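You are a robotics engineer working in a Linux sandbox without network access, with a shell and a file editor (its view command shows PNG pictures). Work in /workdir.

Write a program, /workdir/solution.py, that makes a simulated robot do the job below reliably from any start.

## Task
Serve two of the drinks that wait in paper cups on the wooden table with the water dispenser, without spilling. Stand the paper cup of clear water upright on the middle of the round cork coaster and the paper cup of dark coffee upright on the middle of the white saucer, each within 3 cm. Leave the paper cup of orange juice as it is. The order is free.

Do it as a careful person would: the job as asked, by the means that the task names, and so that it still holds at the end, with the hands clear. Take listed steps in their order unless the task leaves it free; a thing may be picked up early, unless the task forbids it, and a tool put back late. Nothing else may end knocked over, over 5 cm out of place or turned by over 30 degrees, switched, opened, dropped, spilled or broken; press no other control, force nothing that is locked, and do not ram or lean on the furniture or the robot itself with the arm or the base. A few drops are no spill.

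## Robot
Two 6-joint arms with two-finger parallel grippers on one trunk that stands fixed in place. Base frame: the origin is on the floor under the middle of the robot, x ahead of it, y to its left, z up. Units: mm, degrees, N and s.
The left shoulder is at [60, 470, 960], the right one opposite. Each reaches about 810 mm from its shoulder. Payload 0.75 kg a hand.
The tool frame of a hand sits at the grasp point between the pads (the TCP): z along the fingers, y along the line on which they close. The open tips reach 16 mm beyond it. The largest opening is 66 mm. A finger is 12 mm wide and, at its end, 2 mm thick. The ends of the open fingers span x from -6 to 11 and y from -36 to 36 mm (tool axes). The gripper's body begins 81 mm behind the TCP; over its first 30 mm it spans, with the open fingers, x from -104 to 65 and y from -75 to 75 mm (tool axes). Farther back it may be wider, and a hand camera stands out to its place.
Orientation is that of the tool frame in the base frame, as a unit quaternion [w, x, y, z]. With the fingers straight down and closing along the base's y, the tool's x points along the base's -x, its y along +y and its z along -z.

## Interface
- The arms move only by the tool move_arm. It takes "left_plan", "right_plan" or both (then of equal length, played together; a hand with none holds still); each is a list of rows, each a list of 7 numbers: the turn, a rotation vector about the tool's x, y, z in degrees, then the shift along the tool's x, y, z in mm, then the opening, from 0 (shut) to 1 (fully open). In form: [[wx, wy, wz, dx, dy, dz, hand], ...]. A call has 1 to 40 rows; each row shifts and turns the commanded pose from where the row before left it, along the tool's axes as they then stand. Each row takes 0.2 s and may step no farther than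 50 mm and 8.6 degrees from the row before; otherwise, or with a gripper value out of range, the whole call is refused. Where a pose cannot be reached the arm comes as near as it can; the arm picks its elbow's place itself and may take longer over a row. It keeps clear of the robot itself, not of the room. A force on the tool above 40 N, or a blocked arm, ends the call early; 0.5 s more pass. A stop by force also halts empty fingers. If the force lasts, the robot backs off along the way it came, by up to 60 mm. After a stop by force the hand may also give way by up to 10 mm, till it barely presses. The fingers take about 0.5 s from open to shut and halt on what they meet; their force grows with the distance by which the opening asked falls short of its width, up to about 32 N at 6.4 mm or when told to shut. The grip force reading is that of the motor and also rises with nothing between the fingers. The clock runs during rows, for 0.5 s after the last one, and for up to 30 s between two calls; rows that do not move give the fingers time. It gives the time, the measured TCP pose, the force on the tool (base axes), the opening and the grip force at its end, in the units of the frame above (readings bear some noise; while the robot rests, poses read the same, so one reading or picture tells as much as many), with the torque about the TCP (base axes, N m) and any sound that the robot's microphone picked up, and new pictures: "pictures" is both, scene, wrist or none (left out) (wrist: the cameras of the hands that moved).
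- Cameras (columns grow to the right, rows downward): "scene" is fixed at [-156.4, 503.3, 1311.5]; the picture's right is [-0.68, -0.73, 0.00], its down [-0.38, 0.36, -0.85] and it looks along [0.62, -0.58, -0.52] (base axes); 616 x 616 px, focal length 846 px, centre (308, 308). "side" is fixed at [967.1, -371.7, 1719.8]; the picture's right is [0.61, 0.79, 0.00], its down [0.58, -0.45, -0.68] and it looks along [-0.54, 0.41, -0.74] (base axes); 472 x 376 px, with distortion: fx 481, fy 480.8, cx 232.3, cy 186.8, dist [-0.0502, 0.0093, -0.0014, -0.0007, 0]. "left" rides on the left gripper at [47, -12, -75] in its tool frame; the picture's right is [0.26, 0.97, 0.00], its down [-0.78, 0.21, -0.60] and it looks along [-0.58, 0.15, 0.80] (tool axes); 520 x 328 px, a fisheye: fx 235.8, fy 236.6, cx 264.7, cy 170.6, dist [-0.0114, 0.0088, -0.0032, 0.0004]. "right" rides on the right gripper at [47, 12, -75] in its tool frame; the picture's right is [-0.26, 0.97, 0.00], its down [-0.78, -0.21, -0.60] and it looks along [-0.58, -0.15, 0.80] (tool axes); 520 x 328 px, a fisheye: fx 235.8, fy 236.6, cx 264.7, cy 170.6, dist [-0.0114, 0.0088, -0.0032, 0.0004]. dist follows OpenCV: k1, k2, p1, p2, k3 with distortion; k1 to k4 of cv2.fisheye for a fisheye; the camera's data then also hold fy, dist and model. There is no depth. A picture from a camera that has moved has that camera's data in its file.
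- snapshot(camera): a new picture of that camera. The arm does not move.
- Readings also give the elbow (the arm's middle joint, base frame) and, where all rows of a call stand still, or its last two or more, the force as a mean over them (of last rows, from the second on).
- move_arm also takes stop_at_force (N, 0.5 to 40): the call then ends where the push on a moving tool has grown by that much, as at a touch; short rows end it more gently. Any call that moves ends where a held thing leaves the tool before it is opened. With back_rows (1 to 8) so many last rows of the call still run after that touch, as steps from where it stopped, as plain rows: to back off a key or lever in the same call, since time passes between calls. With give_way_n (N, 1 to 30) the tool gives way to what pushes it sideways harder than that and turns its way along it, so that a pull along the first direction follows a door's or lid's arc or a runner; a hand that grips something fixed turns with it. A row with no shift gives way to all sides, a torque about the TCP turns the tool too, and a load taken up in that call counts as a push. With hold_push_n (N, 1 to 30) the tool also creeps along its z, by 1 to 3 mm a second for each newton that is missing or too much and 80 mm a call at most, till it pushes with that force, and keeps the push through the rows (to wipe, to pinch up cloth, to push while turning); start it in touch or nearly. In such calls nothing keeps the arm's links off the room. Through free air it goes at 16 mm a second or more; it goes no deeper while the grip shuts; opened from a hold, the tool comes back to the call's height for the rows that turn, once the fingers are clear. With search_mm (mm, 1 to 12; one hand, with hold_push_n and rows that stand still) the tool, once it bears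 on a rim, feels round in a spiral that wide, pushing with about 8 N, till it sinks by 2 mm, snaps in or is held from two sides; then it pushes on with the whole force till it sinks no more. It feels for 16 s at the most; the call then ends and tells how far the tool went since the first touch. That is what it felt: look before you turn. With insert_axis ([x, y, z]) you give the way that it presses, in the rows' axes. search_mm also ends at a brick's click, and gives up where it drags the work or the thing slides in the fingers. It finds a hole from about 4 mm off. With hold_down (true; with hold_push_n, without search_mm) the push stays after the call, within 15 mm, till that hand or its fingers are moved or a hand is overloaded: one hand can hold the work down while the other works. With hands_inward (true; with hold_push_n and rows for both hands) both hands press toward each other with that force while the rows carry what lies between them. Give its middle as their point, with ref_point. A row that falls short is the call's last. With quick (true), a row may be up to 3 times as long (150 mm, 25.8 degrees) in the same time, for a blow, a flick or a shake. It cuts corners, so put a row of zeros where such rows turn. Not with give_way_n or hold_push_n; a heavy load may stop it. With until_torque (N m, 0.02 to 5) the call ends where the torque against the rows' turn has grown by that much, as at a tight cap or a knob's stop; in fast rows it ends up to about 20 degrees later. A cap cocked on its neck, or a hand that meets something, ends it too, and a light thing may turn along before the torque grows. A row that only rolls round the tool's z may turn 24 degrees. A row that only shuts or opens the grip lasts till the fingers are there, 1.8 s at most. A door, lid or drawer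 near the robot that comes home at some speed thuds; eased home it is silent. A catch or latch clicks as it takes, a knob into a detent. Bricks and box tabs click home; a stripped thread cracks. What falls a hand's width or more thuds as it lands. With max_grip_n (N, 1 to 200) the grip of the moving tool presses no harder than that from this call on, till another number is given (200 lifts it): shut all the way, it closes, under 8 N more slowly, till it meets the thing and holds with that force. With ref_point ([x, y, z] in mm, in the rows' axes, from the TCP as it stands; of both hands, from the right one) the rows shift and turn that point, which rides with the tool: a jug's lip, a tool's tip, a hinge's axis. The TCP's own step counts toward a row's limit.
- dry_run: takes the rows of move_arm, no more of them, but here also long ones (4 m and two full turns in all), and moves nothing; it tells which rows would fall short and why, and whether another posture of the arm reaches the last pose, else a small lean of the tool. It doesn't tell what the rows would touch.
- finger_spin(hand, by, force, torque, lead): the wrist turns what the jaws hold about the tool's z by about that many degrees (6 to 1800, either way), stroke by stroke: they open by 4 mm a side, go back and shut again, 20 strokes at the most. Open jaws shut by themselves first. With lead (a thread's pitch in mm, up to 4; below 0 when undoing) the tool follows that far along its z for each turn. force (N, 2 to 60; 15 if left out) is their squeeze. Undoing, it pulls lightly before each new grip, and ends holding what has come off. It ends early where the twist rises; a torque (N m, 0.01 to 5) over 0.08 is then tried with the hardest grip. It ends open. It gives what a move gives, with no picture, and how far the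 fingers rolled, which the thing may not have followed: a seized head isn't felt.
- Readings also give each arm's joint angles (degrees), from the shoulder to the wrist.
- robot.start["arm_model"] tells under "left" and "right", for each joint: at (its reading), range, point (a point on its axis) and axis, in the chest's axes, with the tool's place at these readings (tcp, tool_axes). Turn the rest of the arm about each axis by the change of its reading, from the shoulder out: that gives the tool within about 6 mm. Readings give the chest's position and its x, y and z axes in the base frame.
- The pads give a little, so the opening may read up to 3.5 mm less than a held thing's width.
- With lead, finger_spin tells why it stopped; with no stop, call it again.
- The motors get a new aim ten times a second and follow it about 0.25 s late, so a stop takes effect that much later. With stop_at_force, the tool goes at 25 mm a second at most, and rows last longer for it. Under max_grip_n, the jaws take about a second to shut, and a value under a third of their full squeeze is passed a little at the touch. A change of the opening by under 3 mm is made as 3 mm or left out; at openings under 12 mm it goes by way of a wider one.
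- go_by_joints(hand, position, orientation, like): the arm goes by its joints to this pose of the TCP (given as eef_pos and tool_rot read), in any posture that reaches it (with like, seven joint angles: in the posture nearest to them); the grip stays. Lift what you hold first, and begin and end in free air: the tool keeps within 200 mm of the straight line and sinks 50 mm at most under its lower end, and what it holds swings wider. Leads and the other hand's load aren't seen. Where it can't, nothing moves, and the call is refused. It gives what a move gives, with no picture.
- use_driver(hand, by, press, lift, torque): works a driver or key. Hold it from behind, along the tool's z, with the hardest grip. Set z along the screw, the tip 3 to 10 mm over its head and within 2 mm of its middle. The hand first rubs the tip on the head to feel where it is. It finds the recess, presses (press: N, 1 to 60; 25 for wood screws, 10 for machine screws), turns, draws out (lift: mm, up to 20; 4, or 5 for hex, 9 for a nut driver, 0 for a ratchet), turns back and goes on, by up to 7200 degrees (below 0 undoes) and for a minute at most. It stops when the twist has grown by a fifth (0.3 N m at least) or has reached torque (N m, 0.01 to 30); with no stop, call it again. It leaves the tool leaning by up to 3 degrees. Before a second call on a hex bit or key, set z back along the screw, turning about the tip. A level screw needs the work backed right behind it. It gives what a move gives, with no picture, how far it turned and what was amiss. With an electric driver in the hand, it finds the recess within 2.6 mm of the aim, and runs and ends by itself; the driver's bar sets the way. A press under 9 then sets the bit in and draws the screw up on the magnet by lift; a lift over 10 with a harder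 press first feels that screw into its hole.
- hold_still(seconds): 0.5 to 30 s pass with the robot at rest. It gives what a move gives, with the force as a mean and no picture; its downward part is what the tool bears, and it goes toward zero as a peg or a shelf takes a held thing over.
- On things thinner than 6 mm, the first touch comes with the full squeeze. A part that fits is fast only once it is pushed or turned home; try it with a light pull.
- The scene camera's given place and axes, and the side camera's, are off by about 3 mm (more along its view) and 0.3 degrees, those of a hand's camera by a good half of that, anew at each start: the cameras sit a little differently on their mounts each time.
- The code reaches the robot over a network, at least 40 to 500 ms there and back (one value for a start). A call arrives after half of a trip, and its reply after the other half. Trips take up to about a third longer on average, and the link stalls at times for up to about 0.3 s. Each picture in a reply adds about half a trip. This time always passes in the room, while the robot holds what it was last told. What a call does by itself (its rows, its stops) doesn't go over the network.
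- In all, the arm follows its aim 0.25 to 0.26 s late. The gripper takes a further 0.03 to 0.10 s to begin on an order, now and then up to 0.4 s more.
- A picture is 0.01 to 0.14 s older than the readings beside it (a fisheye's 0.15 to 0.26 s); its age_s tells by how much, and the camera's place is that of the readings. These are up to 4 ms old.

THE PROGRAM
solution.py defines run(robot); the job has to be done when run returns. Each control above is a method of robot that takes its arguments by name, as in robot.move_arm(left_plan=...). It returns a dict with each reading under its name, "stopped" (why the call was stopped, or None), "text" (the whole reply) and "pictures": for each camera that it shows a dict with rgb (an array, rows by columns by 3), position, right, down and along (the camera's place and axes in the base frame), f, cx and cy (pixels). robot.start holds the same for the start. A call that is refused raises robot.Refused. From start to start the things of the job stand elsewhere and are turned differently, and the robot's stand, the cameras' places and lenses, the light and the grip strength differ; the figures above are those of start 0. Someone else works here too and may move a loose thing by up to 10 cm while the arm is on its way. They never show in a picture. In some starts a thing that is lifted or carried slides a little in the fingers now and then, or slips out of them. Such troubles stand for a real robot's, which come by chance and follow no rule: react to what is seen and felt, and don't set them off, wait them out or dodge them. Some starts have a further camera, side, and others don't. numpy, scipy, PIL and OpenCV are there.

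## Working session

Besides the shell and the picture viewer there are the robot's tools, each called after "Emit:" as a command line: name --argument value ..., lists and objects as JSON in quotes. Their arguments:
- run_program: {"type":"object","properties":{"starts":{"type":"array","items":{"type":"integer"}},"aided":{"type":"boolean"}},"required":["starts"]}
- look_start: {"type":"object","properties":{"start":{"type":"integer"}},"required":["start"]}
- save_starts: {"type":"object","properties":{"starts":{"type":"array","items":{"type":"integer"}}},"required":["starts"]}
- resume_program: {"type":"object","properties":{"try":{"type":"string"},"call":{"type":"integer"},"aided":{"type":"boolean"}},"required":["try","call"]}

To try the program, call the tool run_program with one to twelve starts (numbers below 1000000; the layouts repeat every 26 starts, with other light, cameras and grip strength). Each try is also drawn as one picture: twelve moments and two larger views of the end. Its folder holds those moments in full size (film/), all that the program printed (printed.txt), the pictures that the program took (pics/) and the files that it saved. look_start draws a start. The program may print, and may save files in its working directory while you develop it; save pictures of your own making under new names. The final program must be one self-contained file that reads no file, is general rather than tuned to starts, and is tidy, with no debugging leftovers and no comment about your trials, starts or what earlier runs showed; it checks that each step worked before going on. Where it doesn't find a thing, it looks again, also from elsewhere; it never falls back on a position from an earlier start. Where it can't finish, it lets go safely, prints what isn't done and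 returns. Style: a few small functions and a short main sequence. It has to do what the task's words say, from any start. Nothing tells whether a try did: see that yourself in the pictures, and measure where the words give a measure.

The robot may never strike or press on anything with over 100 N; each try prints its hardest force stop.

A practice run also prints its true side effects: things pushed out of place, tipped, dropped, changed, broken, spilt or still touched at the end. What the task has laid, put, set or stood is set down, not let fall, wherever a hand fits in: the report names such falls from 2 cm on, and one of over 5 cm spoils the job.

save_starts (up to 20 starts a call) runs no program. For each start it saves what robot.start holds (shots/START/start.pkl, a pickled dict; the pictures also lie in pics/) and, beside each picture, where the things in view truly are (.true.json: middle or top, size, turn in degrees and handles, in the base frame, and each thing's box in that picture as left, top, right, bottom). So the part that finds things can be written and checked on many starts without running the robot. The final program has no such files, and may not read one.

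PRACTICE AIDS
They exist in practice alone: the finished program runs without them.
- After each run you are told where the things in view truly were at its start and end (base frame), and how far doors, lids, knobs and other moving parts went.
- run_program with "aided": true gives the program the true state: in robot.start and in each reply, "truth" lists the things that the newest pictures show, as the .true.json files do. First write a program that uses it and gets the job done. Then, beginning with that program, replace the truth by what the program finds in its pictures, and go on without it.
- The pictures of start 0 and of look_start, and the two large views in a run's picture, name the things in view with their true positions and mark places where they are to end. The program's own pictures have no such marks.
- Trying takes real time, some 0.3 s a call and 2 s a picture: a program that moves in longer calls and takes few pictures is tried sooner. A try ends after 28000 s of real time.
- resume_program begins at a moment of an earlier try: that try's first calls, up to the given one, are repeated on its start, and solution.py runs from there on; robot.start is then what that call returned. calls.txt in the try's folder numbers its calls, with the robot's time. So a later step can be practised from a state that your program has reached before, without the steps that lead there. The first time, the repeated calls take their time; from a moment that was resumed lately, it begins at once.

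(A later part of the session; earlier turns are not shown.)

```bash
cd /workdir; sed -n 1,420p solution.py
```

```text
"""Serve the water on the cork coaster and the coffee on the saucer.

A cup's rim is wider than the jaws open, so a cup is taken by its tapered
body, from the side, with the fingers sloping down. Lengths are in mm.
"""
import contextlib
import copy
import heapq
import itertools
from collections import Counter, namedtuple

import cv2
import numpy as np
from scipy.spatial.transform import Rotation

UP = np.array([0.0, 0.0, 1.0])
AXES = ("right", "down", "along")                         # of a camera
TABLE = 750.0
FOOT_R, WALL_R, RIM_R, RIM_H = 25.0, 34.3, 35.0, 78.5     # the paper cup
TAPER = (WALL_R - FOOT_R) / RIM_H
SEAT_H = 6.0                                              # coaster's top, saucer's well
GOALS = {"coffee": "saucer", "water": "coaster"}
KINDS = {"saucer": "saucer", "coaster": "coaster", "water": "cup", "coffee": "cup", "juice": "cup"}
# Round edges: radius, height over the table, and the mix of log R, G, B that is higher inside.
EDGES = {"saucer": (75.0, 19.0, [-1.0, 0, 3.5]),
         "coaster": (50.0, SEAT_H, [10.0, -9.0, 0]),
         "cup": (36.5, RIM_H, [0, 0, 3.0])}
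AREA = np.stack(np.meshgrid(np.arange(150, 860, 2.0), np.arange(-400, 640, 2.0)), -1)


class Trouble(Exception):
    """A step did not work out."""


def unit(v):
    return v / (np.linalg.norm(v, axis=-1, keepdims=True) + 1e-9)


def dist(a, b):
    return np.linalg.norm(np.asarray(a)[..., :2] - np.asarray(b)[..., :2], axis=-1)


def at_height(xy, z):
    return np.concatenate([xy, np.full(np.shape(xy)[:-1], z)[..., None]], -1)


def circle(n):
    a = np.linspace(0, 2 * np.pi, n, endpoint=False)
    return np.stack([np.cos(a), np.sin(a), 0 * a], -1)


# ---------------------------------------------------------------- seeing

def project(cam, points):
    """Pixels of base-frame points."""
    x, y, z = ((points - cam["position"]) @ cam[k] for k in AXES)
    if cam.get("model") == "fisheye":
        r = np.hypot(x, y) + 1e-9
        t = np.arctan2(r, z)
        gain = t * np.polyval([*cam["dist"][::-1], 1], t * t) / r
        a, b = x * gain, y * gain
    else:
        k1, k2, p1, p2, k3 = cam.get("dist", np.zeros(5))
        a, b = (np.clip(v / np.maximum(z, 1), -1, 1) for v in (x, y))
        r2 = a * a + b * b
        gain = np.polyval([k3, k2, k1, 1], r2)
        a, b = (a * gain + 2 * p1 * a * b + p2 * (r2 + 2 * a * a),
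                b * gain + 2 * p2 * a * b + p1 * (r2 + 2 * b * b))
    return np.stack([cam["cx"] + cam["f"] * a, cam["cy"] + cam.get("fy", cam["f"]) * b], -1)


def sampler(cam, blur=0.7):
    """A function from base-frame points to their log colours, NaN outside the picture."""
    image = np.log(cv2.GaussianBlur(cam["rgb"].astype(np.float32), (0, 0), blur) + 8)

    def colours(points):
        pixels = project(cam, points).astype(np.float32)
        return cv2.remap(image, np.atleast_3d(pixels.T).T, None, cv2.INTER_LINEAR,
                         borderValue=(np.nan,) * 3).reshape(points.shape)
    return colours


def support(contrast):
    """Mean evidence along an outline, up to 1; no single point counts for much."""
    return np.tanh(np.nan_to_num(contrast).clip(-0.2)).mean(-1)


def cup_score(cam, colours, foot, axis, reach=1.0):
    """How well cups (rows of foot and axis) match the bright rim, dark foot and two sides."""
    foot, axis = foot[:, None], axis[:, None]
    eye = cam["position"] - foot
    eye_h = (eye * axis).sum(-1, keepdims=True)
    near = unit(eye - eye_h * axis)
    pixel = reach * np.linalg.norm(eye, axis=-1, keepdims=True) / cam["f"]
    limb = np.arccos(np.clip((FOOT_R + TAPER * eye_h) / (eye * near).sum(-1, keepdims=True), -1, 1))

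    def arc(angle, radius, height):
        out = np.cos(angle) * near + np.sin(angle) * np.cross(axis, near)
        points = foot + radius * out + height * axis
        across = unit(np.cross(np.cross(axis, out), points - cam["position"]))
        return points, out, across

    half = np.where(eye_h > RIM_H + 3, np.pi, 1.3)
    points, _, across = arc(np.linspace(-1, 1, 48, endpoint=False)[:, None] * half, RIM_R, RIM_H)
    step = across * np.maximum(2.3 * reach, 2 * pixel)
    rim = colours(points) - np.maximum(colours(points + step), colours(points - step))
    points, _, across = arc(np.linspace(-0.9, 0.9, 20)[:, None] * limb, FOOT_R, 0)
    step = 1.2 * pixel * across * np.sign((across * (points - foot - 40 * axis)).sum(-1, keepdims=True))
    base = colours(points + step) - colours(points - step)
    height = np.tile(np.linspace(5, 70, 14), 2)[:, None]
    points, out, _ = arc(np.repeat([-1, 1], 14)[:, None] * limb, FOOT_R + TAPER * height, height)
    sides = colours(points + 1.2 * pixel * out) - colours(points - 1.2 * pixel * out)
    return (0.4 * support(4 * rim[..., 2]) + 0.3 * support(2 * base.mean(-1))
            + 0.3 * support(2 * np.linalg.norm(sides, axis=-1)))


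def disc_score(colours, kind, foot):
    """How well coasters or saucers (rows of foot) match their round edge."""
    radius, height, mix = EDGES[kind]
    centre = foot[:, None] + height * UP
    step = colours(centre + (radius - 3.5) * circle(60)) - colours(centre + (radius + 3.5) * circle(60))
    return support(np.minimum(step @ mix, 10 * step[..., 0 if kind == "coaster" else 2] + 1))


def climb(score, start, spread, rounds=12, n=200):
    """(score, parameters) at the maximum of score(rows of parameters), by the cross-entropy method."""
    rng = np.random.default_rng(0)
    mean, cov = np.array(start, float), np.diag(np.square(spread, dtype=float))
    for _ in range(rounds):
        tries = rng.multivariate_normal(mean, cov, n)
        best = tries[np.argsort(-score(tries))[:n // 10]]
        cov = 0.3 * cov + 0.7 * (best - mean).T @ (best - mean) / len(best)
        mean = best.mean(0)
    return float(score(mean[None])[0]), mean


def round_edges(colours, kind, count):
    """The likeliest places of such a round edge, from a top view of its plane."""
    radius, height, mix = EDGES[kind]
    view = colours(at_height(AREA, TABLE + height)) @ np.float32(mix)
    slope = np.nan_to_num(np.stack(np.gradient(cv2.GaussianBlur(view, (0, 0), 0.7))[::-1]))
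    slope /= np.linalg.norm(slope, axis=0) + 0.2
    offsets = 2 * np.mgrid[-42:43, -42:43][::-1]
    length = np.linalg.norm(offsets, axis=0) + 1e-9
    kernels = -offsets / length * np.exp(-0.5 * ((length - radius) / 1.5) ** 2)
    votes = sum(cv2.filter2D(s, -1, k) for s, k in zip(slope, kernels))
    peaks = votes == cv2.dilate(votes, np.ones((21, 21)))
    return AREA[peaks][np.argsort(-votes[peaks])[:count]]


def find(cam, kind, hints=()):
    """(score, foot) of each thing of this kind that the picture may show, best first."""
    colours = sampler(cam, 1.2 if kind == "coaster" else 0.8)
    spread = [3, 3, 3 if cam.get("model") == "fisheye" and kind == "cup" else 0.1]

    def score(feet):
        return cup_score(cam, colours, feet, UP[None]) if kind == "cup" else disc_score(colours, kind, feet)
    places = [*round_edges(colours, kind, 6 if kind == "cup" else 3), *hints]
    return sorted((climb(score, [*xy, TABLE], spread, 8, 100) for xy in places), key=lambda f: -f[0])


def drink(cam, foot):
    """What a cup holds, by the colours in its mouth against its white rim; None if unclear."""
    colours = sampler(cam)
    mouth = foot + RIM_H * UP
    rim = colours(mouth + RIM_R * circle(48))
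    if np.isnan(rim).mean() > 0.5:
        return None
    inside = colours(np.concatenate([mouth + r * circle(2 * r) for r in range(4, 31, 3)]))
    inside -= np.nanmedian(rim, axis=0)
    warmth, light = inside[:, 0] - inside[:, 2], inside.mean(1)
    if ((warmth > 0.6) & (inside[:, 0] > -0.8)).mean() > 0.1:
        return "juice"
    if ((warmth > 0.05) & (light < -0.9)).mean() > 0.035:
        return "coffee"
    return "water" if ((warmth < -0.06) & (light > -1.1)).mean() > 0.35 else None


def find_juice(cam):
    """(score, place) of the largest bright orange patch at the height of a cup's mouth."""
    red, green, blue = np.moveaxis(sampler(cam)(at_height(AREA, TABLE + RIM_H - 10)), -1, 0)
    share = cv2.GaussianBlur(np.float32((red - blue > 1.1) & (green - blue > 0.65) & (red > 4)), (0, 0), 8)
    return share.max(), AREA.reshape(-1, 2)[share.argmax()]


def grid(*ranges):
    return np.stack(np.meshgrid(*ranges), -1).reshape(-1, len(ranges))


def fit_cup(cam, foot, reach):
    """(score, foot, axis) of the cup that a close picture shows within reach of this foot."""
    middle = foot + 40 * UP
    along = unit(middle - cam["position"])
    across = unit(np.cross(along, UP))

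    def cups(rows):
        axis = unit(UP + at_height(np.radians(rows[:, 3:]), 0.0))
        return middle + rows[:, :3] @ [across, np.cross(across, along), along] - 40 * axis, axis
    rough, fine = sampler(cam, 1.6), sampler(cam)
    steps = np.arange(-reach, reach + 1, 3.0)
    rows = grid(steps, steps, np.array([-1, 0, 1]) * min(reach, 15), [0], [0])
    best = rows[cup_score(cam, rough, *cups(rows), 1.8).argmax()]
    _, best = climb(lambda r: cup_score(cam, rough, *cups(r), 1.5), best, [2, 2, 6, 4, 4], 8, 300)
    score, best = climb(lambda r: cup_score(cam, fine, *cups(r)), best, [1, 1, 2, 1.5, 1.5], 12, 300)
    feet, axes = cups(best[None])
    return score, feet[0], axes[0]


def fit_disc(cam, kind, foot, reach):
    """(score, foot) of the coaster or saucer that a close picture shows within reach of this foot."""
    colours = sampler(cam, 1.2)
    steps = np.arange(-reach, reach + 1, 3.0)
    rows = foot + grid(steps, steps, [-8, -4, 0, 4, 8])
    best = rows[disc_score(colours, kind, rows).argmax()]
    return climb(lambda r: disc_score(colours, kind, r), best, [2, 2, 2])


def slipped(first, now, foot, pinch, pads):
    """Where a held cup's foot and mouth have got to, with the hand as it stood in its first picture.

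    The print on its wall tells how far it has slid along its axis and swung about the line of the pads.
    """
    near = unit(at_height((first["position"] - foot)[:2], 0.0))
    angle, height = grid(np.linspace(-0.5, 0.5, 17), np.arange(2, 66, 1.5)).T[..., None]
    out = np.cos(angle) * near + np.sin(angle) * np.cross(UP, near)
    wall = foot + (FOOT_R + TAPER * height) * out + height * UP

    def moved(points, rows):
        swings = Rotation.from_rotvec(-rows[:, 1:] * pads, degrees=True).as_matrix()
        return pinch + (points - pinch + rows[:, :1, None] * UP) @ swings

    def pattern(colours):
        light = colours.mean(-1)
        return unit(np.nan_to_num(light - np.nanmean(light, -1, keepdims=True)))
    before, after = pattern(sampler(first, 1)(wall)), sampler({**first, "rgb": now["rgb"]}, 1)

    def score(rows):
        return pattern(after(moved(wall, rows))) @ before
    rows = grid(np.arange(-24, 13, 1.5), np.arange(-24, 25, 4.0))
    match, best = climb(score, rows[score(rows).argmax()], [1, 2], 10, 100)
    return moved(np.array([foot, foot + RIM_H * UP]), best[None])[0]


# ---------------------------------------------------------------- keeping track

SURE = {"saucer": 0.55, "coaster": 0.56, "cup": 0.45}      # scores that show a thing in a new place
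LIKELY = 0.35                                              # and in its old place
SERVED = 24.0                                              # from the middle of the coaster or saucer, at most


def floor(things, spots):
    """Height of what a cup stands on at each spot."""
    seated = [dist(spots, things[goal]) < EDGES[goal][0] for goal in GOALS.values() if goal in things]
    return TABLE + SEAT_H * np.any(seated, axis=0)


def unserved(things):
    """The cups that are not known to stand in their places."""
    return [cup for cup, goal in GOALS.items()
            if {cup, goal} - set(things) or dist(things[cup], things[goal]) > SERVED]


class Table:
    """Where the things stand, in the scene camera's measure."""

    def __init__(self, robot):
        self.robot = robot
        self.fixed = [name for name in ("scene", "side") if name in robot.start["pictures"]]
        self.things, self.places, self.shifts, self.setbacks = {}, [], {}, Counter()

    def sightings(self, cam, shift):
        """Where a picture shows each thing; one that is known can't have gone far."""
        seen = {}
        for kind in EDGES:
            known = {name: xy - shift for name, xy in self.things.items() if KINDS[name] == kind}
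            for score, foot in find(cam, kind, known.values()):
                name = next((name for name in known if dist(known[name], foot) < 25), None)
                if not name and score > SURE[kind]:
                    name = drink(cam, foot) if kind == "cup" else kind
                if name and score > LIKELY and dist(known.get(name, foot), foot) < 150:
                    if kind == "cup" and cam.get("model") != "fisheye":
                        eye = cam["position"] - foot
                        foot = foot + eye / eye[2] * (floor(self.things, foot[:2] + shift) - TABLE)
                    seen.setdefault(name, foot[:2])
        score, xy = find_juice(cam)
        if score > 0.18:
            seen.setdefault("juice", xy)
        return seen

    def look(self, cameras, held=None):
        """Take new pictures, the earlier cameras counting first; gives the names seen, or hidden by their cups."""
        fresh = {}
        for camera in cameras:
            shift = self.shifts.get(camera, np.zeros(2))
            seen = self.sightings(self.robot.snapshot(camera=camera)["pictures"][camera], shift)
            seen.pop(held, None)
            common = [fresh[name] - seen[name] for name in seen if name in fresh]
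            if len(common) > 1:
                shift = self.shifts[camera] = np.median(common, axis=0)
            for name, xy in seen.items():
                rivals = [fresh[other] for other in fresh if KINDS[other] == KINDS[name]]
                if all(dist(xy + shift, rival) > 60 for rival in rivals):
                    fresh.setdefault(name, xy + shift)
        self.things.update(fresh)
        self.places += fresh.values()
        return {*fresh, *(GOALS[cup] for cup in GOALS if cup in fresh and cup not in unserved(self.things))}

    def changed(self, held=None):
        """Whether the fixed cameras show that something has been moved."""
        before = dict(self.things)
        return any(dist(self.things[name], before[name]) > (40 if name == "juice" else 14)
                   for name in self.look(self.fixed, held) & set(before))


# ---------------------------------------------------------------- planning

GRASP_H = 47.0                   # over the cup's foot: above its centre of mass, so that it hangs upright
ENTRY_H = 37.0                   # open fingers come and go down here; higher up they would wedge
PITCHES = (34.0, 39.0, 44.0)     # slope of the fingers; flatter clears the rim better
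STANDOFF = 170.0                 # back along the fingers, where a hand is above all cups
TRUNK_X, TRUNK_Z = 170.0, 850.0  # front and top of the robot's own platform
# The open hand as spheres in the tool frame: x, y, z, radius.
HAND = np.array([[x, side * y, z, r] for side in (-1, 1) for x, y, z, r in [
    (2, 35, 8, 8), (2, 41, -15, 14), (2, 50, -40, 21), (2, 54, -62, 24), (0, 52, -92, 27),
    (0, 18, -92, 28), (50, 10, -80, 16), (0, 0, -135, 34), (0, 0, -185, 36)]], float)
Move = namedtuple("Move", "cup hand pitch to")


def finger_axis(shoulder, points, pitch):
    """Direction of the fingers at these points; they always point away from the shoulder."""
    ahead = unit(at_height(points[..., :2] - shoulder, 0.0))
    return np.cos(np.radians(pitch)) * ahead - np.sin(np.radians(pitch)) * UP


def gaps(shoulder, pitch, path, cups):
    """Least gap along paths of the grasp point (..., steps, 3): to the cups, to the trunk."""
    z = finger_axis(shoulder, path, pitch)
    y = unit(np.cross(UP, z))
    balls = path[..., None, :] + HAND[:, :3] @ np.stack([np.cross(y, z), y, z], -2)

    def gap(beside, top):
        over = (balls[..., 2] - top).clip(0)
        return (np.where(over > 0, np.hypot(beside.clip(0), over), beside) - HAND[:, 3]).min((-1, -2))
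    to_cups = np.full(path.shape[:-2], np.inf)
    for cup in cups:
        to_cups = np.minimum(to_cups, gap(dist(balls, cup) - 37, TABLE + 86))
    return to_cups, gap(balls[..., 0] - TRUNK_X, TRUNK_Z)


def other_cups(things, cup):
    return [xy for name, xy in things.items() if name != cup and KINDS[name] == "cup"]


def access_cost(things, cup, shoulder, pitch, spots):
    """Cost of bringing the hand to a cup on each spot and away again; inf where it can't."""
    grasp = at_height(spots, floor(things, spots) + ENTRY_H)[:, None]
    path = grasp - np.linspace(0, STANDOFF, 9)[:, None] * finger_axis(shoulder, grasp, pitch)
    to_cups, to_trunk = gaps(shoulder, pitch, path, other_cups(things, cup))
    slack = 755 - 1.7 * (pitch - PITCHES[0]) - dist(spots, shoulder)
    cost = ((30 - to_cups).clip(0) / 18) ** 2 + ((20 - to_trunk).clip(0) / 20) ** 2 + ((55 - slack).clip(0) / 25) ** 2
    return np.where((to_cups > 2) & (to_trunk > -8) & (slack > 0), cost, np.inf)


def carry_gap(things, cup, shoulder, pitch, spots):
    """Least gap to the other cups on a low, straight carry to each spot."""
    line = things[cup] + np.linspace(0, 1, 14)[:, None] * (spots[:, None] - things[cup])
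    others = other_cups(things, cup)
    to_cups, _ = gaps(shoulder, pitch, at_height(line, TABLE + GRASP_H + 15), others)
    return np.min([to_cups] + [dist(line, xy).min(-1) - 74 for xy in others], axis=0)


def free_spots(things, cup, places):
    """Bare places for a cup to wait, between places where things were seen to stand."""
    hull = cv2.convexHull(np.float32(0.92 * np.array(places) + 0.08 * np.mean(places, axis=0)))
    spots = np.array([xy for xy in AREA[::10, ::10].reshape(-1, 2)
                      if cv2.pointPolygonTest(hull, xy.tolist(), False) >= 0]).reshape(-1, 2)
    for name, xy in things.items():
        if name != cup:
            spots = spots[dist(spots, xy) > {"saucer": 125, "coaster": 92, "juice": 125}.get(name, 105)]
    return spots


def options(table, things, shoulders, held):
    """(cost, move) of the moves that can be made now; with held, only those of that cup and grasp."""
    for cup in [held.cup] if held else GOALS:
        nudges = np.concatenate([r * circle(8)[:, :2] for r in (0, 6, 12, 17)])
        spots = np.concatenate([things[GOALS[cup]] + nudges, free_spots(things, cup, table.places)])
        base = 1 + dist(spots, things[cup]) / 1000
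        base[:len(nudges)] += dist(nudges, [0, 0]) / 10
        best = {}
        for hand, pitch in [(held.hand, held.pitch)] if held else itertools.product(shoulders, PITCHES):
            args = things, cup, shoulders[hand], pitch
            cost = base + access_cost(*args, spots) + (pitch - PITCHES[0]) / 20 + table.setbacks[cup, hand, pitch]
            cost += 0 if held else access_cost(*args, things[cup][None])
            cost += 2 * np.clip((22 - carry_gap(*args, spots)) / 14, 0, 1)
            for i in [cost[:len(nudges)].argmin(), *range(len(nudges), len(spots))]:
                key = max(i, len(nudges) - 1)
                if cost[i] < best.get(key, [np.inf])[0]:
                    best[key] = cost[i], Move(cup, hand, pitch, spots[i])
        yield from best.values()


def plan(table, shoulders, held=None):
    """The cheapest list of moves found (by A*) that serves both cups, or None."""
    count, visited = itertools.count(), set()
    queue = [(0, next(count), 0, table.things, [])]
    while queue and len(visited) < 200:
        _, _, spent, state, moves = heapq.heappop(queue)
        if not unserved(state) and (moves or not held):
            return moves
        key = tuple(np.ravel([state[cup] for cup in GOALS]))
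        if key not in visited:
            visited.add(key)
            for cost, move in options(table, state, shoulders, None if moves else held):
                after = {**state, move.cup: move.to}
                guess = spent + cost + 1.6 * len(unserved(after))
                heapq.heappush(queue, (guess, next(count), spent + cost, after, moves + [move]))
    return next((moves for *_, state, moves in sorted(queue) if not unserved(state)), None)
```

```bash
cd /workdir; sed -n 420,830p solution.py
```

```text
# ---------------------------------------------------------------- moving

FAST, SLOW, GENTLE = 45.0, 14.0, 8.0      # mm a row: in free air, near things, with a drink
OVERHEAD = 950.0                          # a height at which a hand passes over everything
PARK = (10, 370)                          # degrees inward and mm from the shoulder
LOOKOUTS = ((30, 450), (50, 520))
STRETCHED = 680.0                         # from here out, the joints' friction can read as a push
DROOP = 14.0                              # by which a hand sinks when it starts back up, at a middling reach
CLEARED = 44.0                            # back along the fingers, where they are past a cup's rim
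SHALLOW = 4.5                             # short of the cup's axis, where it hangs straightest
TOUCH_N, GRIP_N = 3.0, 5.5                # the jaws overshoot as they meet the cup, and it is frail
CLEAR = 25.0                              # of a carried cup over what it passes


class Hand:
    """One arm. Its fingers point away from the shoulder, which keeps the wrist from flipping."""

    def __init__(self, robot, name):
        self.robot, self.name, self.grip = robot, name, 1.0
        self.pitch, self.yaw = 90.0, 0.0  # of the fingers: down from level, and aside from the arm's plane
        self.shoulder = np.add(robot.start["arm_model"][name]["point"][1], robot.start["chest position"])[:2]
        self.leans = []                   # the true vertical as its camera saw it, in the facing frame
        self.foot = None                  # of the cup at hand, in the hand's own measure
        self.read(robot.start, True)

    def read(self, reply, command_too):
        """Note the readings; after a call that ended early, the command is where the hand is."""
        self.at, self.opening = np.array(reply[self.name + "_eef_pos"]), reply[self.name + "_opening"]
        if command_too:
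            self.aim = self.at
            self.command = self.at, Rotation.from_quat(np.roll(reply[self.name + "_tool_rot"], -1))

    def facing(self, point):
        """The frame with x level, the way the fingers head at this point, and z up."""
        x, y = point[:2] - self.shoulder
        return Rotation.from_rotvec((np.arctan2(y, x) + np.radians(self.yaw)) * UP)

    def levelling(self):
        """The turn from the hand's read attitude to its true one, in the facing frame."""
        return Rotation.from_rotvec(np.cross(np.median(self.leans or [UP], axis=0), UP))

    def attitude(self):
        """The attitude, in the facing frame, that truly gives the fingers their slope and level pads."""
        roll, tip, _ = self.levelling().as_rotvec(degrees=True)
        roll /= np.cos(np.radians(self.pitch))
        return Rotation.from_euler("YZ", [90 + self.pitch - tip, -roll], degrees=True)

    def rows(self, aim, speed, rest):
        """Rows that take the commanded pose there on a straight line, easing in and out."""
        start, first = self.aim, self.facing(self.aim).inv() * self.command[1]
        swing = (first.inv() * self.attitude()).as_rotvec()
        angle = np.linalg.norm(swing) + (self.facing(aim) * self.facing(start).inv()).magnitude()
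        count = min(int(1.6 * max(np.linalg.norm(aim - start), 430 * angle) / speed) + 2, 40 - rest)
        rows = []
        for share in [*(1 - np.cos(np.linspace(0, np.pi, count + 1)[1:])) / 2] + [1] * rest:
            point = start + share * (aim - start)
            turn = self.facing(point) * first * Rotation.from_rotvec(share * swing)
            into_tool = self.command[1].inv()
            step = (into_tool * turn).as_rotvec(degrees=True), into_tool.apply(point - self.command[0])
            rows.append([*np.concatenate(step).tolist(), self.grip])
            self.aim, self.command = point, (point, turn)
        return rows

    def meets_trunk(self, first, *further):
        """Whether the arm would meet the robot's body on its way through these places."""
        ghost = copy.copy(self)
        rows = ghost.rows(first, FAST, 0) + [row for aim in further for row in ghost.rows(aim, SLOW, 0)]
        return "robot's body" in self.robot.dry_run(**{self.name + "_plan": rows})["text"]

    def move(self, aim, speed=SLOW, rest=1, **options):
        """Command this place; a call that ends early in free air is taken up again."""
        droop = np.clip(self.aim[2] - self.at[2], 0, 25) * UP
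        for tries_left in (2, 1, 0):
            reply = self.robot.move_arm(**{self.name + "_plan": self.rows(aim, speed, rest)}, **options)
            stopped, short = reply["stopped"], "short by" in reply["text"]
            self.read(reply, stopped or short)
            if stopped:
                self.aim = self.at + droop        # a stop slackens the command; the hand must not sink
                if not tries_left or dist(self.at, self.shoulder) < STRETCHED or "force" not in stopped:
                    raise Trouble(f"the {self.name} arm was {stopped}")
            elif not short:
                return

    def steer(self, target, speed=SLOW):
        """Move by what the readings lack, since the soft joints trail their command."""
        self.move(self.aim + target - self.at, speed)

    def close(self):
        """Touch the cup lightly, then firm the grip."""
        self.grip = 0.0
        self.move(self.aim, rest=16, max_grip_n=TOUCH_N)
        self.move(self.aim, rest=4, max_grip_n=GRIP_N)
        if not 25 < self.opening < 62:
            raise Trouble("the fingers did not get hold of the cup")

    def open(self):
        """Open little by little, so that a cup that leans settles softly."""
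        while self.grip < 1:
            self.grip = min(1.0, max(self.grip, max(self.opening, 48) / 66) + 0.05)
            self.move(self.aim)

    def hover(self, inward, radius):
        """Wait high over the table, fingers down."""
        heading = np.radians(inward) * -np.sign(self.shoulder[1])
        aim = at_height(self.shoulder + radius * np.array([np.cos(heading), np.sin(heading)]), OVERHEAD + 30)
        if np.linalg.norm(aim - self.aim) < 1:
            return
        self.leans, self.pitch = [], 80.0
        turn = self.facing(aim) * self.attitude()
        try:
            reply = self.robot.go_by_joints(hand=self.name, position=aim.tolist(), like=[0, 0, 0, 100, 0, 65, 0],
                                            orientation=np.roll(turn.as_quat(), 1).tolist())
        except self.robot.Refused:
            return self.move(aim, FAST)
        self.aim, self.command = aim, (aim, turn)
        self.read(reply, reply["stopped"])

    def view(self):
        """A picture of the hand's camera, its pose turned level about the grasp point."""
        cam = self.robot.snapshot(camera=self.name)["pictures"][self.name]
        level = self.facing(self.at) * self.levelling() * self.facing(self.at).inv()
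        return {**cam, **{axis: level.apply(cam[axis]) for axis in AXES},
                "position": self.at + level.apply(cam["position"] - self.at)}

    def sight_cup(self, reach, level=False):
        """Find the cup at hand anew, within reach of where it was; its axis tells the true vertical."""
        score, foot, axis = fit_cup(self.view(), self.foot, reach)
        if score < (0.45 if reach > 10 else 0.3):
            raise Trouble("the cup is not where it was")
        unlevel = (self.facing(self.at) * self.levelling()).inv()
        middle = unlevel.apply(foot + 40 * axis - self.at)
        self.leans += [unlevel.apply(axis)] * level
        self.foot = self.at + (self.facing(self.at) * self.levelling()).apply(middle) - 40 * UP

    def station(self, height, back=0.0, foot=None):
        """The grasp point at this height on the cup, drawn back so far along the fingers."""
        foot = self.foot if foot is None else foot
        slope = np.radians(self.pitch)
        return foot + self.facing(foot).apply([-SHALLOW - back * np.cos(slope), 0, height + back * np.sin(slope)])

    def at_cup(self):
        """Whether the fingers are still round the cup."""
        return self.foot is not None and np.linalg.norm(self.at - self.station(ENTRY_H)) < CLEARED

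    def thread(self, back, lead=0.0):
        """Centre the open fingers on the cup where they are near it, and slide them to this far back."""
        for _ in range(3 if back < 45 else 0):
            aside = self.facing(self.at).inv().apply(self.foot - self.at)[1]
            if abs(aside) > 1.5:
                self.steer(self.at + self.facing(self.at).apply([0, aside, 0]))
        self.steer(self.station(ENTRY_H + lead, back))


class Hold:
    """A cup in a hand, watched for sliding and swinging."""

    def __init__(self, hand, place):
        self.hand, self.pitch, self.first, self.pinch = hand, hand.pitch, hand.view(), hand.at
        self.first_foot, self.hang, self.lean = hand.foot, hand.foot, 0.0
        self.error = hand.facing(hand.at).inv().apply(hand.foot - place)

    def own(self, xy, z):
        """A place of the table in the hand's own measure."""
        return at_height(xy, z) + self.hand.facing(xy).apply(self.error)

    def place(self):
        """The place of the table that the cup's foot is at."""
        return self.hand.foot - self.hand.facing(self.hand.at).apply(self.error)

    def check(self):
        """See how the cup now hangs in the fingers; gives the picture."""
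        hand = self.hand
        if hand.opening < 25:
            hand.foot = None
            raise Trouble("the cup slipped out of the fingers")
        cam = hand.view()
        ends = slipped(self.first, cam, self.first_foot, self.pinch, hand.facing(self.pinch).apply([0, 1, 0]))
        then, now = (np.array([view[axis] for axis in AXES]) for view in (self.first, cam))
        hand.foot, mouth = hand.at + (ends - self.pinch) @ then.T @ now
        self.hang, self.lean = ends[0], np.degrees(hand.facing(hand.at).inv().apply(mouth - hand.foot)[0] / RIM_H)
        return cam

    def level(self):
        """Slope the fingers so that a cup that has swung comes upright again with the next move."""
        if abs(self.lean) > 4:
            self.hand.pitch = np.clip(self.hand.pitch - self.lean, self.pitch - 4, self.pitch + 14)

    def bring(self, xy, up=0.0):
        """Move the cup over this place of the table, and up by so much."""
        try:
            self.hand.steer(self.hand.at + self.own(xy, self.place()[2] + up) - self.hand.foot, GENTLE)
        finally:
            self.check()

    def rise(self, height):
        """Lift the cup till its foot is about this high over the table."""
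        xy = self.place()[:2]
        for _ in range(6):
            lack = TABLE + height - self.place()[2]
            if lack < 3:
                return
            self.bring(xy, lack)
        raise Trouble("the cup does not rise")


# ---------------------------------------------------------------- the job

def survey(table, hands):
    """Clear the view and find everything, from elsewhere if need be."""
    for hand in hands.values():
        hand.hover(*PARK)
    wanted = {*GOALS, *GOALS.values()} if table.things else set(KINDS)
    wanted -= table.look(table.fixed)
    for hand in hands.values():
        for lookout in (PARK, *LOOKOUTS):
            if wanted:
                hand.hover(*lookout)
                wanted -= table.look([*table.fixed, hand.name])
        hand.hover(*PARK)
    if wanted - {"juice"}:
        raise Trouble("can't find the " + " or the ".join(sorted(wanted)))


def approach(hand, table):
    """Slide the open fingers round the cup, low down, steering by the hand's camera."""
    hand.move(at_height(hand.station(ENTRY_H, STANDOFF)[:2], OVERHEAD), FAST)
    hand.move(hand.station(ENTRY_H, STANDOFF))
    for back, reach in ((120, 48), (80, 15), (45, 9), (22, 6), (0, 6)):
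        if back in (120, 45) and table.changed():
            raise Trouble("something has been moved")
        hand.sight_cup(reach, level=True)
        hand.thread(back)


def pick(hand, table, move):
    """Take the cup gently. The fingers creep up to the grasp from below: sticky joints don't reverse well."""
    xy = table.things[move.cup]
    place = hand.foot = at_height(xy, floor(table.things, xy))
    hand.pitch = move.pitch
    approach(hand, table)
    hand.sight_cup(6)
    for leeway in (3.5, 5, 8):
        for _ in range(5):
            if hand.at[2] < hand.station(GRASP_H)[2] - 2:
                hand.steer(hand.station(GRASP_H), GENTLE)
        hand.sight_cup(6)
        if np.linalg.norm(hand.station(GRASP_H) - hand.at) < leeway:
            hand.close()
            return Hold(hand, place)
        hand.steer(hand.station(ENTRY_H))
        hand.thread(0)
    raise Trouble("the fingers did not get round the cup")


def carry_height(things, move, shoulder, end):
    """How high the cup's foot has to be on its way to this place."""
    if carry_gap(things, move.cup, shoulder, move.pitch, end[None])[0] < 8:
        return RIM_H + SEAT_H + CLEAR
    over_saucer = dist(np.linspace(things[move.cup], end), things["saucer"]).min() < 125
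    return CLEAR + (EDGES["saucer"][1] if over_saucer else SEAT_H)


def carry(hold, table, move, shoulders):
    """Carry the cup low and in short legs, minding moved things; gives the move as it ended."""
    for _ in range(12):
        here = table.things[move.cup] = hold.place()[:2]
        left = dist(here, move.to)
        end = here + (move.to - here) / max(1, np.ceil(left / 110))
        hold.rise(carry_height(table.things, move, hold.hand.shoulder, end))
        hold.level()
        hold.bring(end)
        table.things[move.cup] = hold.place()[:2]
        if table.changed(move.cup):
            moves = plan(table, shoulders, move)
            if not moves:
                raise Trouble("something has been moved into the way")
            move = moves[0]
        elif left <= 110:
            return move
    raise Trouble("the cup does not get there")


def sight_goal(hold, table, cup):
    """Make sure that the coaster or saucer is under the cup, and correct the hand's measure by it."""
    goal = GOALS[cup]
    guess = hold.own(table.things[goal], TABLE)
    score, seen = fit_disc(hold.check(), goal, guess, 36)
    ahead, aside, _ = hold.hand.facing(guess).inv().apply(seen - guess)
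    if score > 0.25:
        hold.error += [ahead - np.clip(ahead, -5, 5), aside, 0]       # the camera judges range less well
    elif goal not in table.look(table.fixed, cup):
        raise Trouble(f"the {goal} is not where it was")


def landing(hold, xy, ground, leeway):
    """The place, up to leeway ahead of this one, where the hand gets down clear of the trunk."""
    for nudge in np.arange(0, leeway + 1, 3):
        if not hold.hand.meets_trunk(hold.hand.station(GRASP_H - 2, 0, hold.own(xy + [nudge - 3, 0], ground))):
            return xy + [nudge, 0]
    raise Trouble("the hand can't get down there")


def set_down(hold, xy, ground):
    """Lower the cup till it is seen to stand: it then shifts in the fingers, other than downward."""
    hanging, gap = [hold.hang], hold.place()[2] - ground
    for _ in range(16):
        if gap > 14:
            hold.level()
            del hanging[:-1]
        hold.bring(xy, -np.clip(0.6 * (gap - 4), 3, 40))
        gap, shift = hold.place()[2] - ground, hold.hang - hanging[-2:][0]
        if shift[2] < -1:
            hanging.clear()
        elif np.linalg.norm(shift) > 1.3 and gap < 5 or shift[2] > 1.5 and gap < 16 or gap < -15:
            return
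        elif shift[2] > 4:
            raise Trouble("the cup meets something on its way down")
        hanging.append(hold.hang)
    if gap > 8:
        raise Trouble("the cup does not come down")


def deliver(hold, table, move, shoulders):
    """Take the held cup to its place and stand it down."""
    move = carry(hold, table, move, shoulders)
    offset = dist(move.to, table.things[GOALS[move.cup]])
    if offset < SERVED:
        sight_goal(hold, table, move.cup)
    ground = floor(table.things, move.to)
    xy = table.things[move.cup] = landing(hold, move.to, ground, SERVED - 3 - offset * (offset < SERVED))
    hold.bring(xy)
    set_down(hold, xy, ground)


def shift_cup(hand, table, move, shoulders):
    """One planned move; if it fails on the way, the cup goes back to where it stood."""
    way_back = move._replace(to=table.things[move.cup])
    hold = pick(hand, table, move)
    try:
        deliver(hold, table, move, shoulders)
    except Trouble:
        if hand.opening > 25:
            try:
                deliver(hold, table, way_back, shoulders)
            except Trouble:
                set_down(hold, hold.place()[:2], floor(table.things, hold.place()))
        raise


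def back_off(hand):
    """Draw the open fingers off the cup, low down; where the trunk is in the way, swing round the cup first."""
    hand.steer(hand.station(ENTRY_H + 5), GENTLE)
    for hand.yaw in -np.sign(hand.shoulder[1]) * np.array([0, 8, 16, -8, -16, 24]):
        if not hand.meets_trunk(hand.station(ENTRY_H), hand.station(ENTRY_H - 8, 12), hand.station(ENTRY_H - 8, 80)):
            break
    droop, lowest = DROOP * (dist(hand.at, hand.shoulder) / 580) ** 2, hand.aim[2]
    for back in (0, 14, 30, 55, 55, 60, 60):
        with contextlib.suppress(Trouble):
            hand.sight_cup(9)
        if not hand.at_cup():
            hand.yaw = 0.0
            return hand.thread(80)
        hand.thread(back, np.clip(droop + lowest - hand.aim[2], 0, droop) * (back == 14))
    raise Trouble(f"the {hand.name} hand can't get clear of the cup")


def withdraw(hand, pitch):
    """Let go and take the hand away, back along its fingers and then up."""
    hand.open()
    hand.pitch = pitch
    if hand.at_cup():
        back_off(hand)
    back = max(0.0, STANDOFF - (hand.at[2] - TABLE - ENTRY_H) / np.sin(np.radians(hand.pitch)))
    hand.move(hand.aim - back * finger_axis(hand.shoulder, hand.aim, hand.pitch))
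    hand.move(at_height(hand.aim[:2], OVERHEAD), FAST)


def serve(table, hands):
    """Look, plan and make one move at a time, till a look shows both cups served."""
    shoulders = {name: hand.shoulder for name, hand in hands.items()}
    survey(table, hands)
    for _ in range(12):
        moves = plan(table, shoulders)
        if not moves:
            return
        move = moves[0]
        try:
            shift_cup(hands[move.hand], table, move, shoulders)
        except Trouble as trouble:
            print(f"Moving the {move.cup}: {trouble}.")
            table.setbacks[move[:3]] += 0.4
        withdraw(hands[move.hand], move.pitch)
        survey(table, hands)


def run(robot):
    table = Table(robot)
    try:
        serve(table, {name: Hand(robot, name) for name in ("left", "right")})
    except (Trouble, robot.Refused) as trouble:
        print(f"Giving up: {trouble}.")
    for cup, goal in GOALS.items():
        served = cup not in unserved(table.things)
        print(f"The {cup} is on the {goal}." if served else f"Not done: the {cup} is not on the {goal}.")
```

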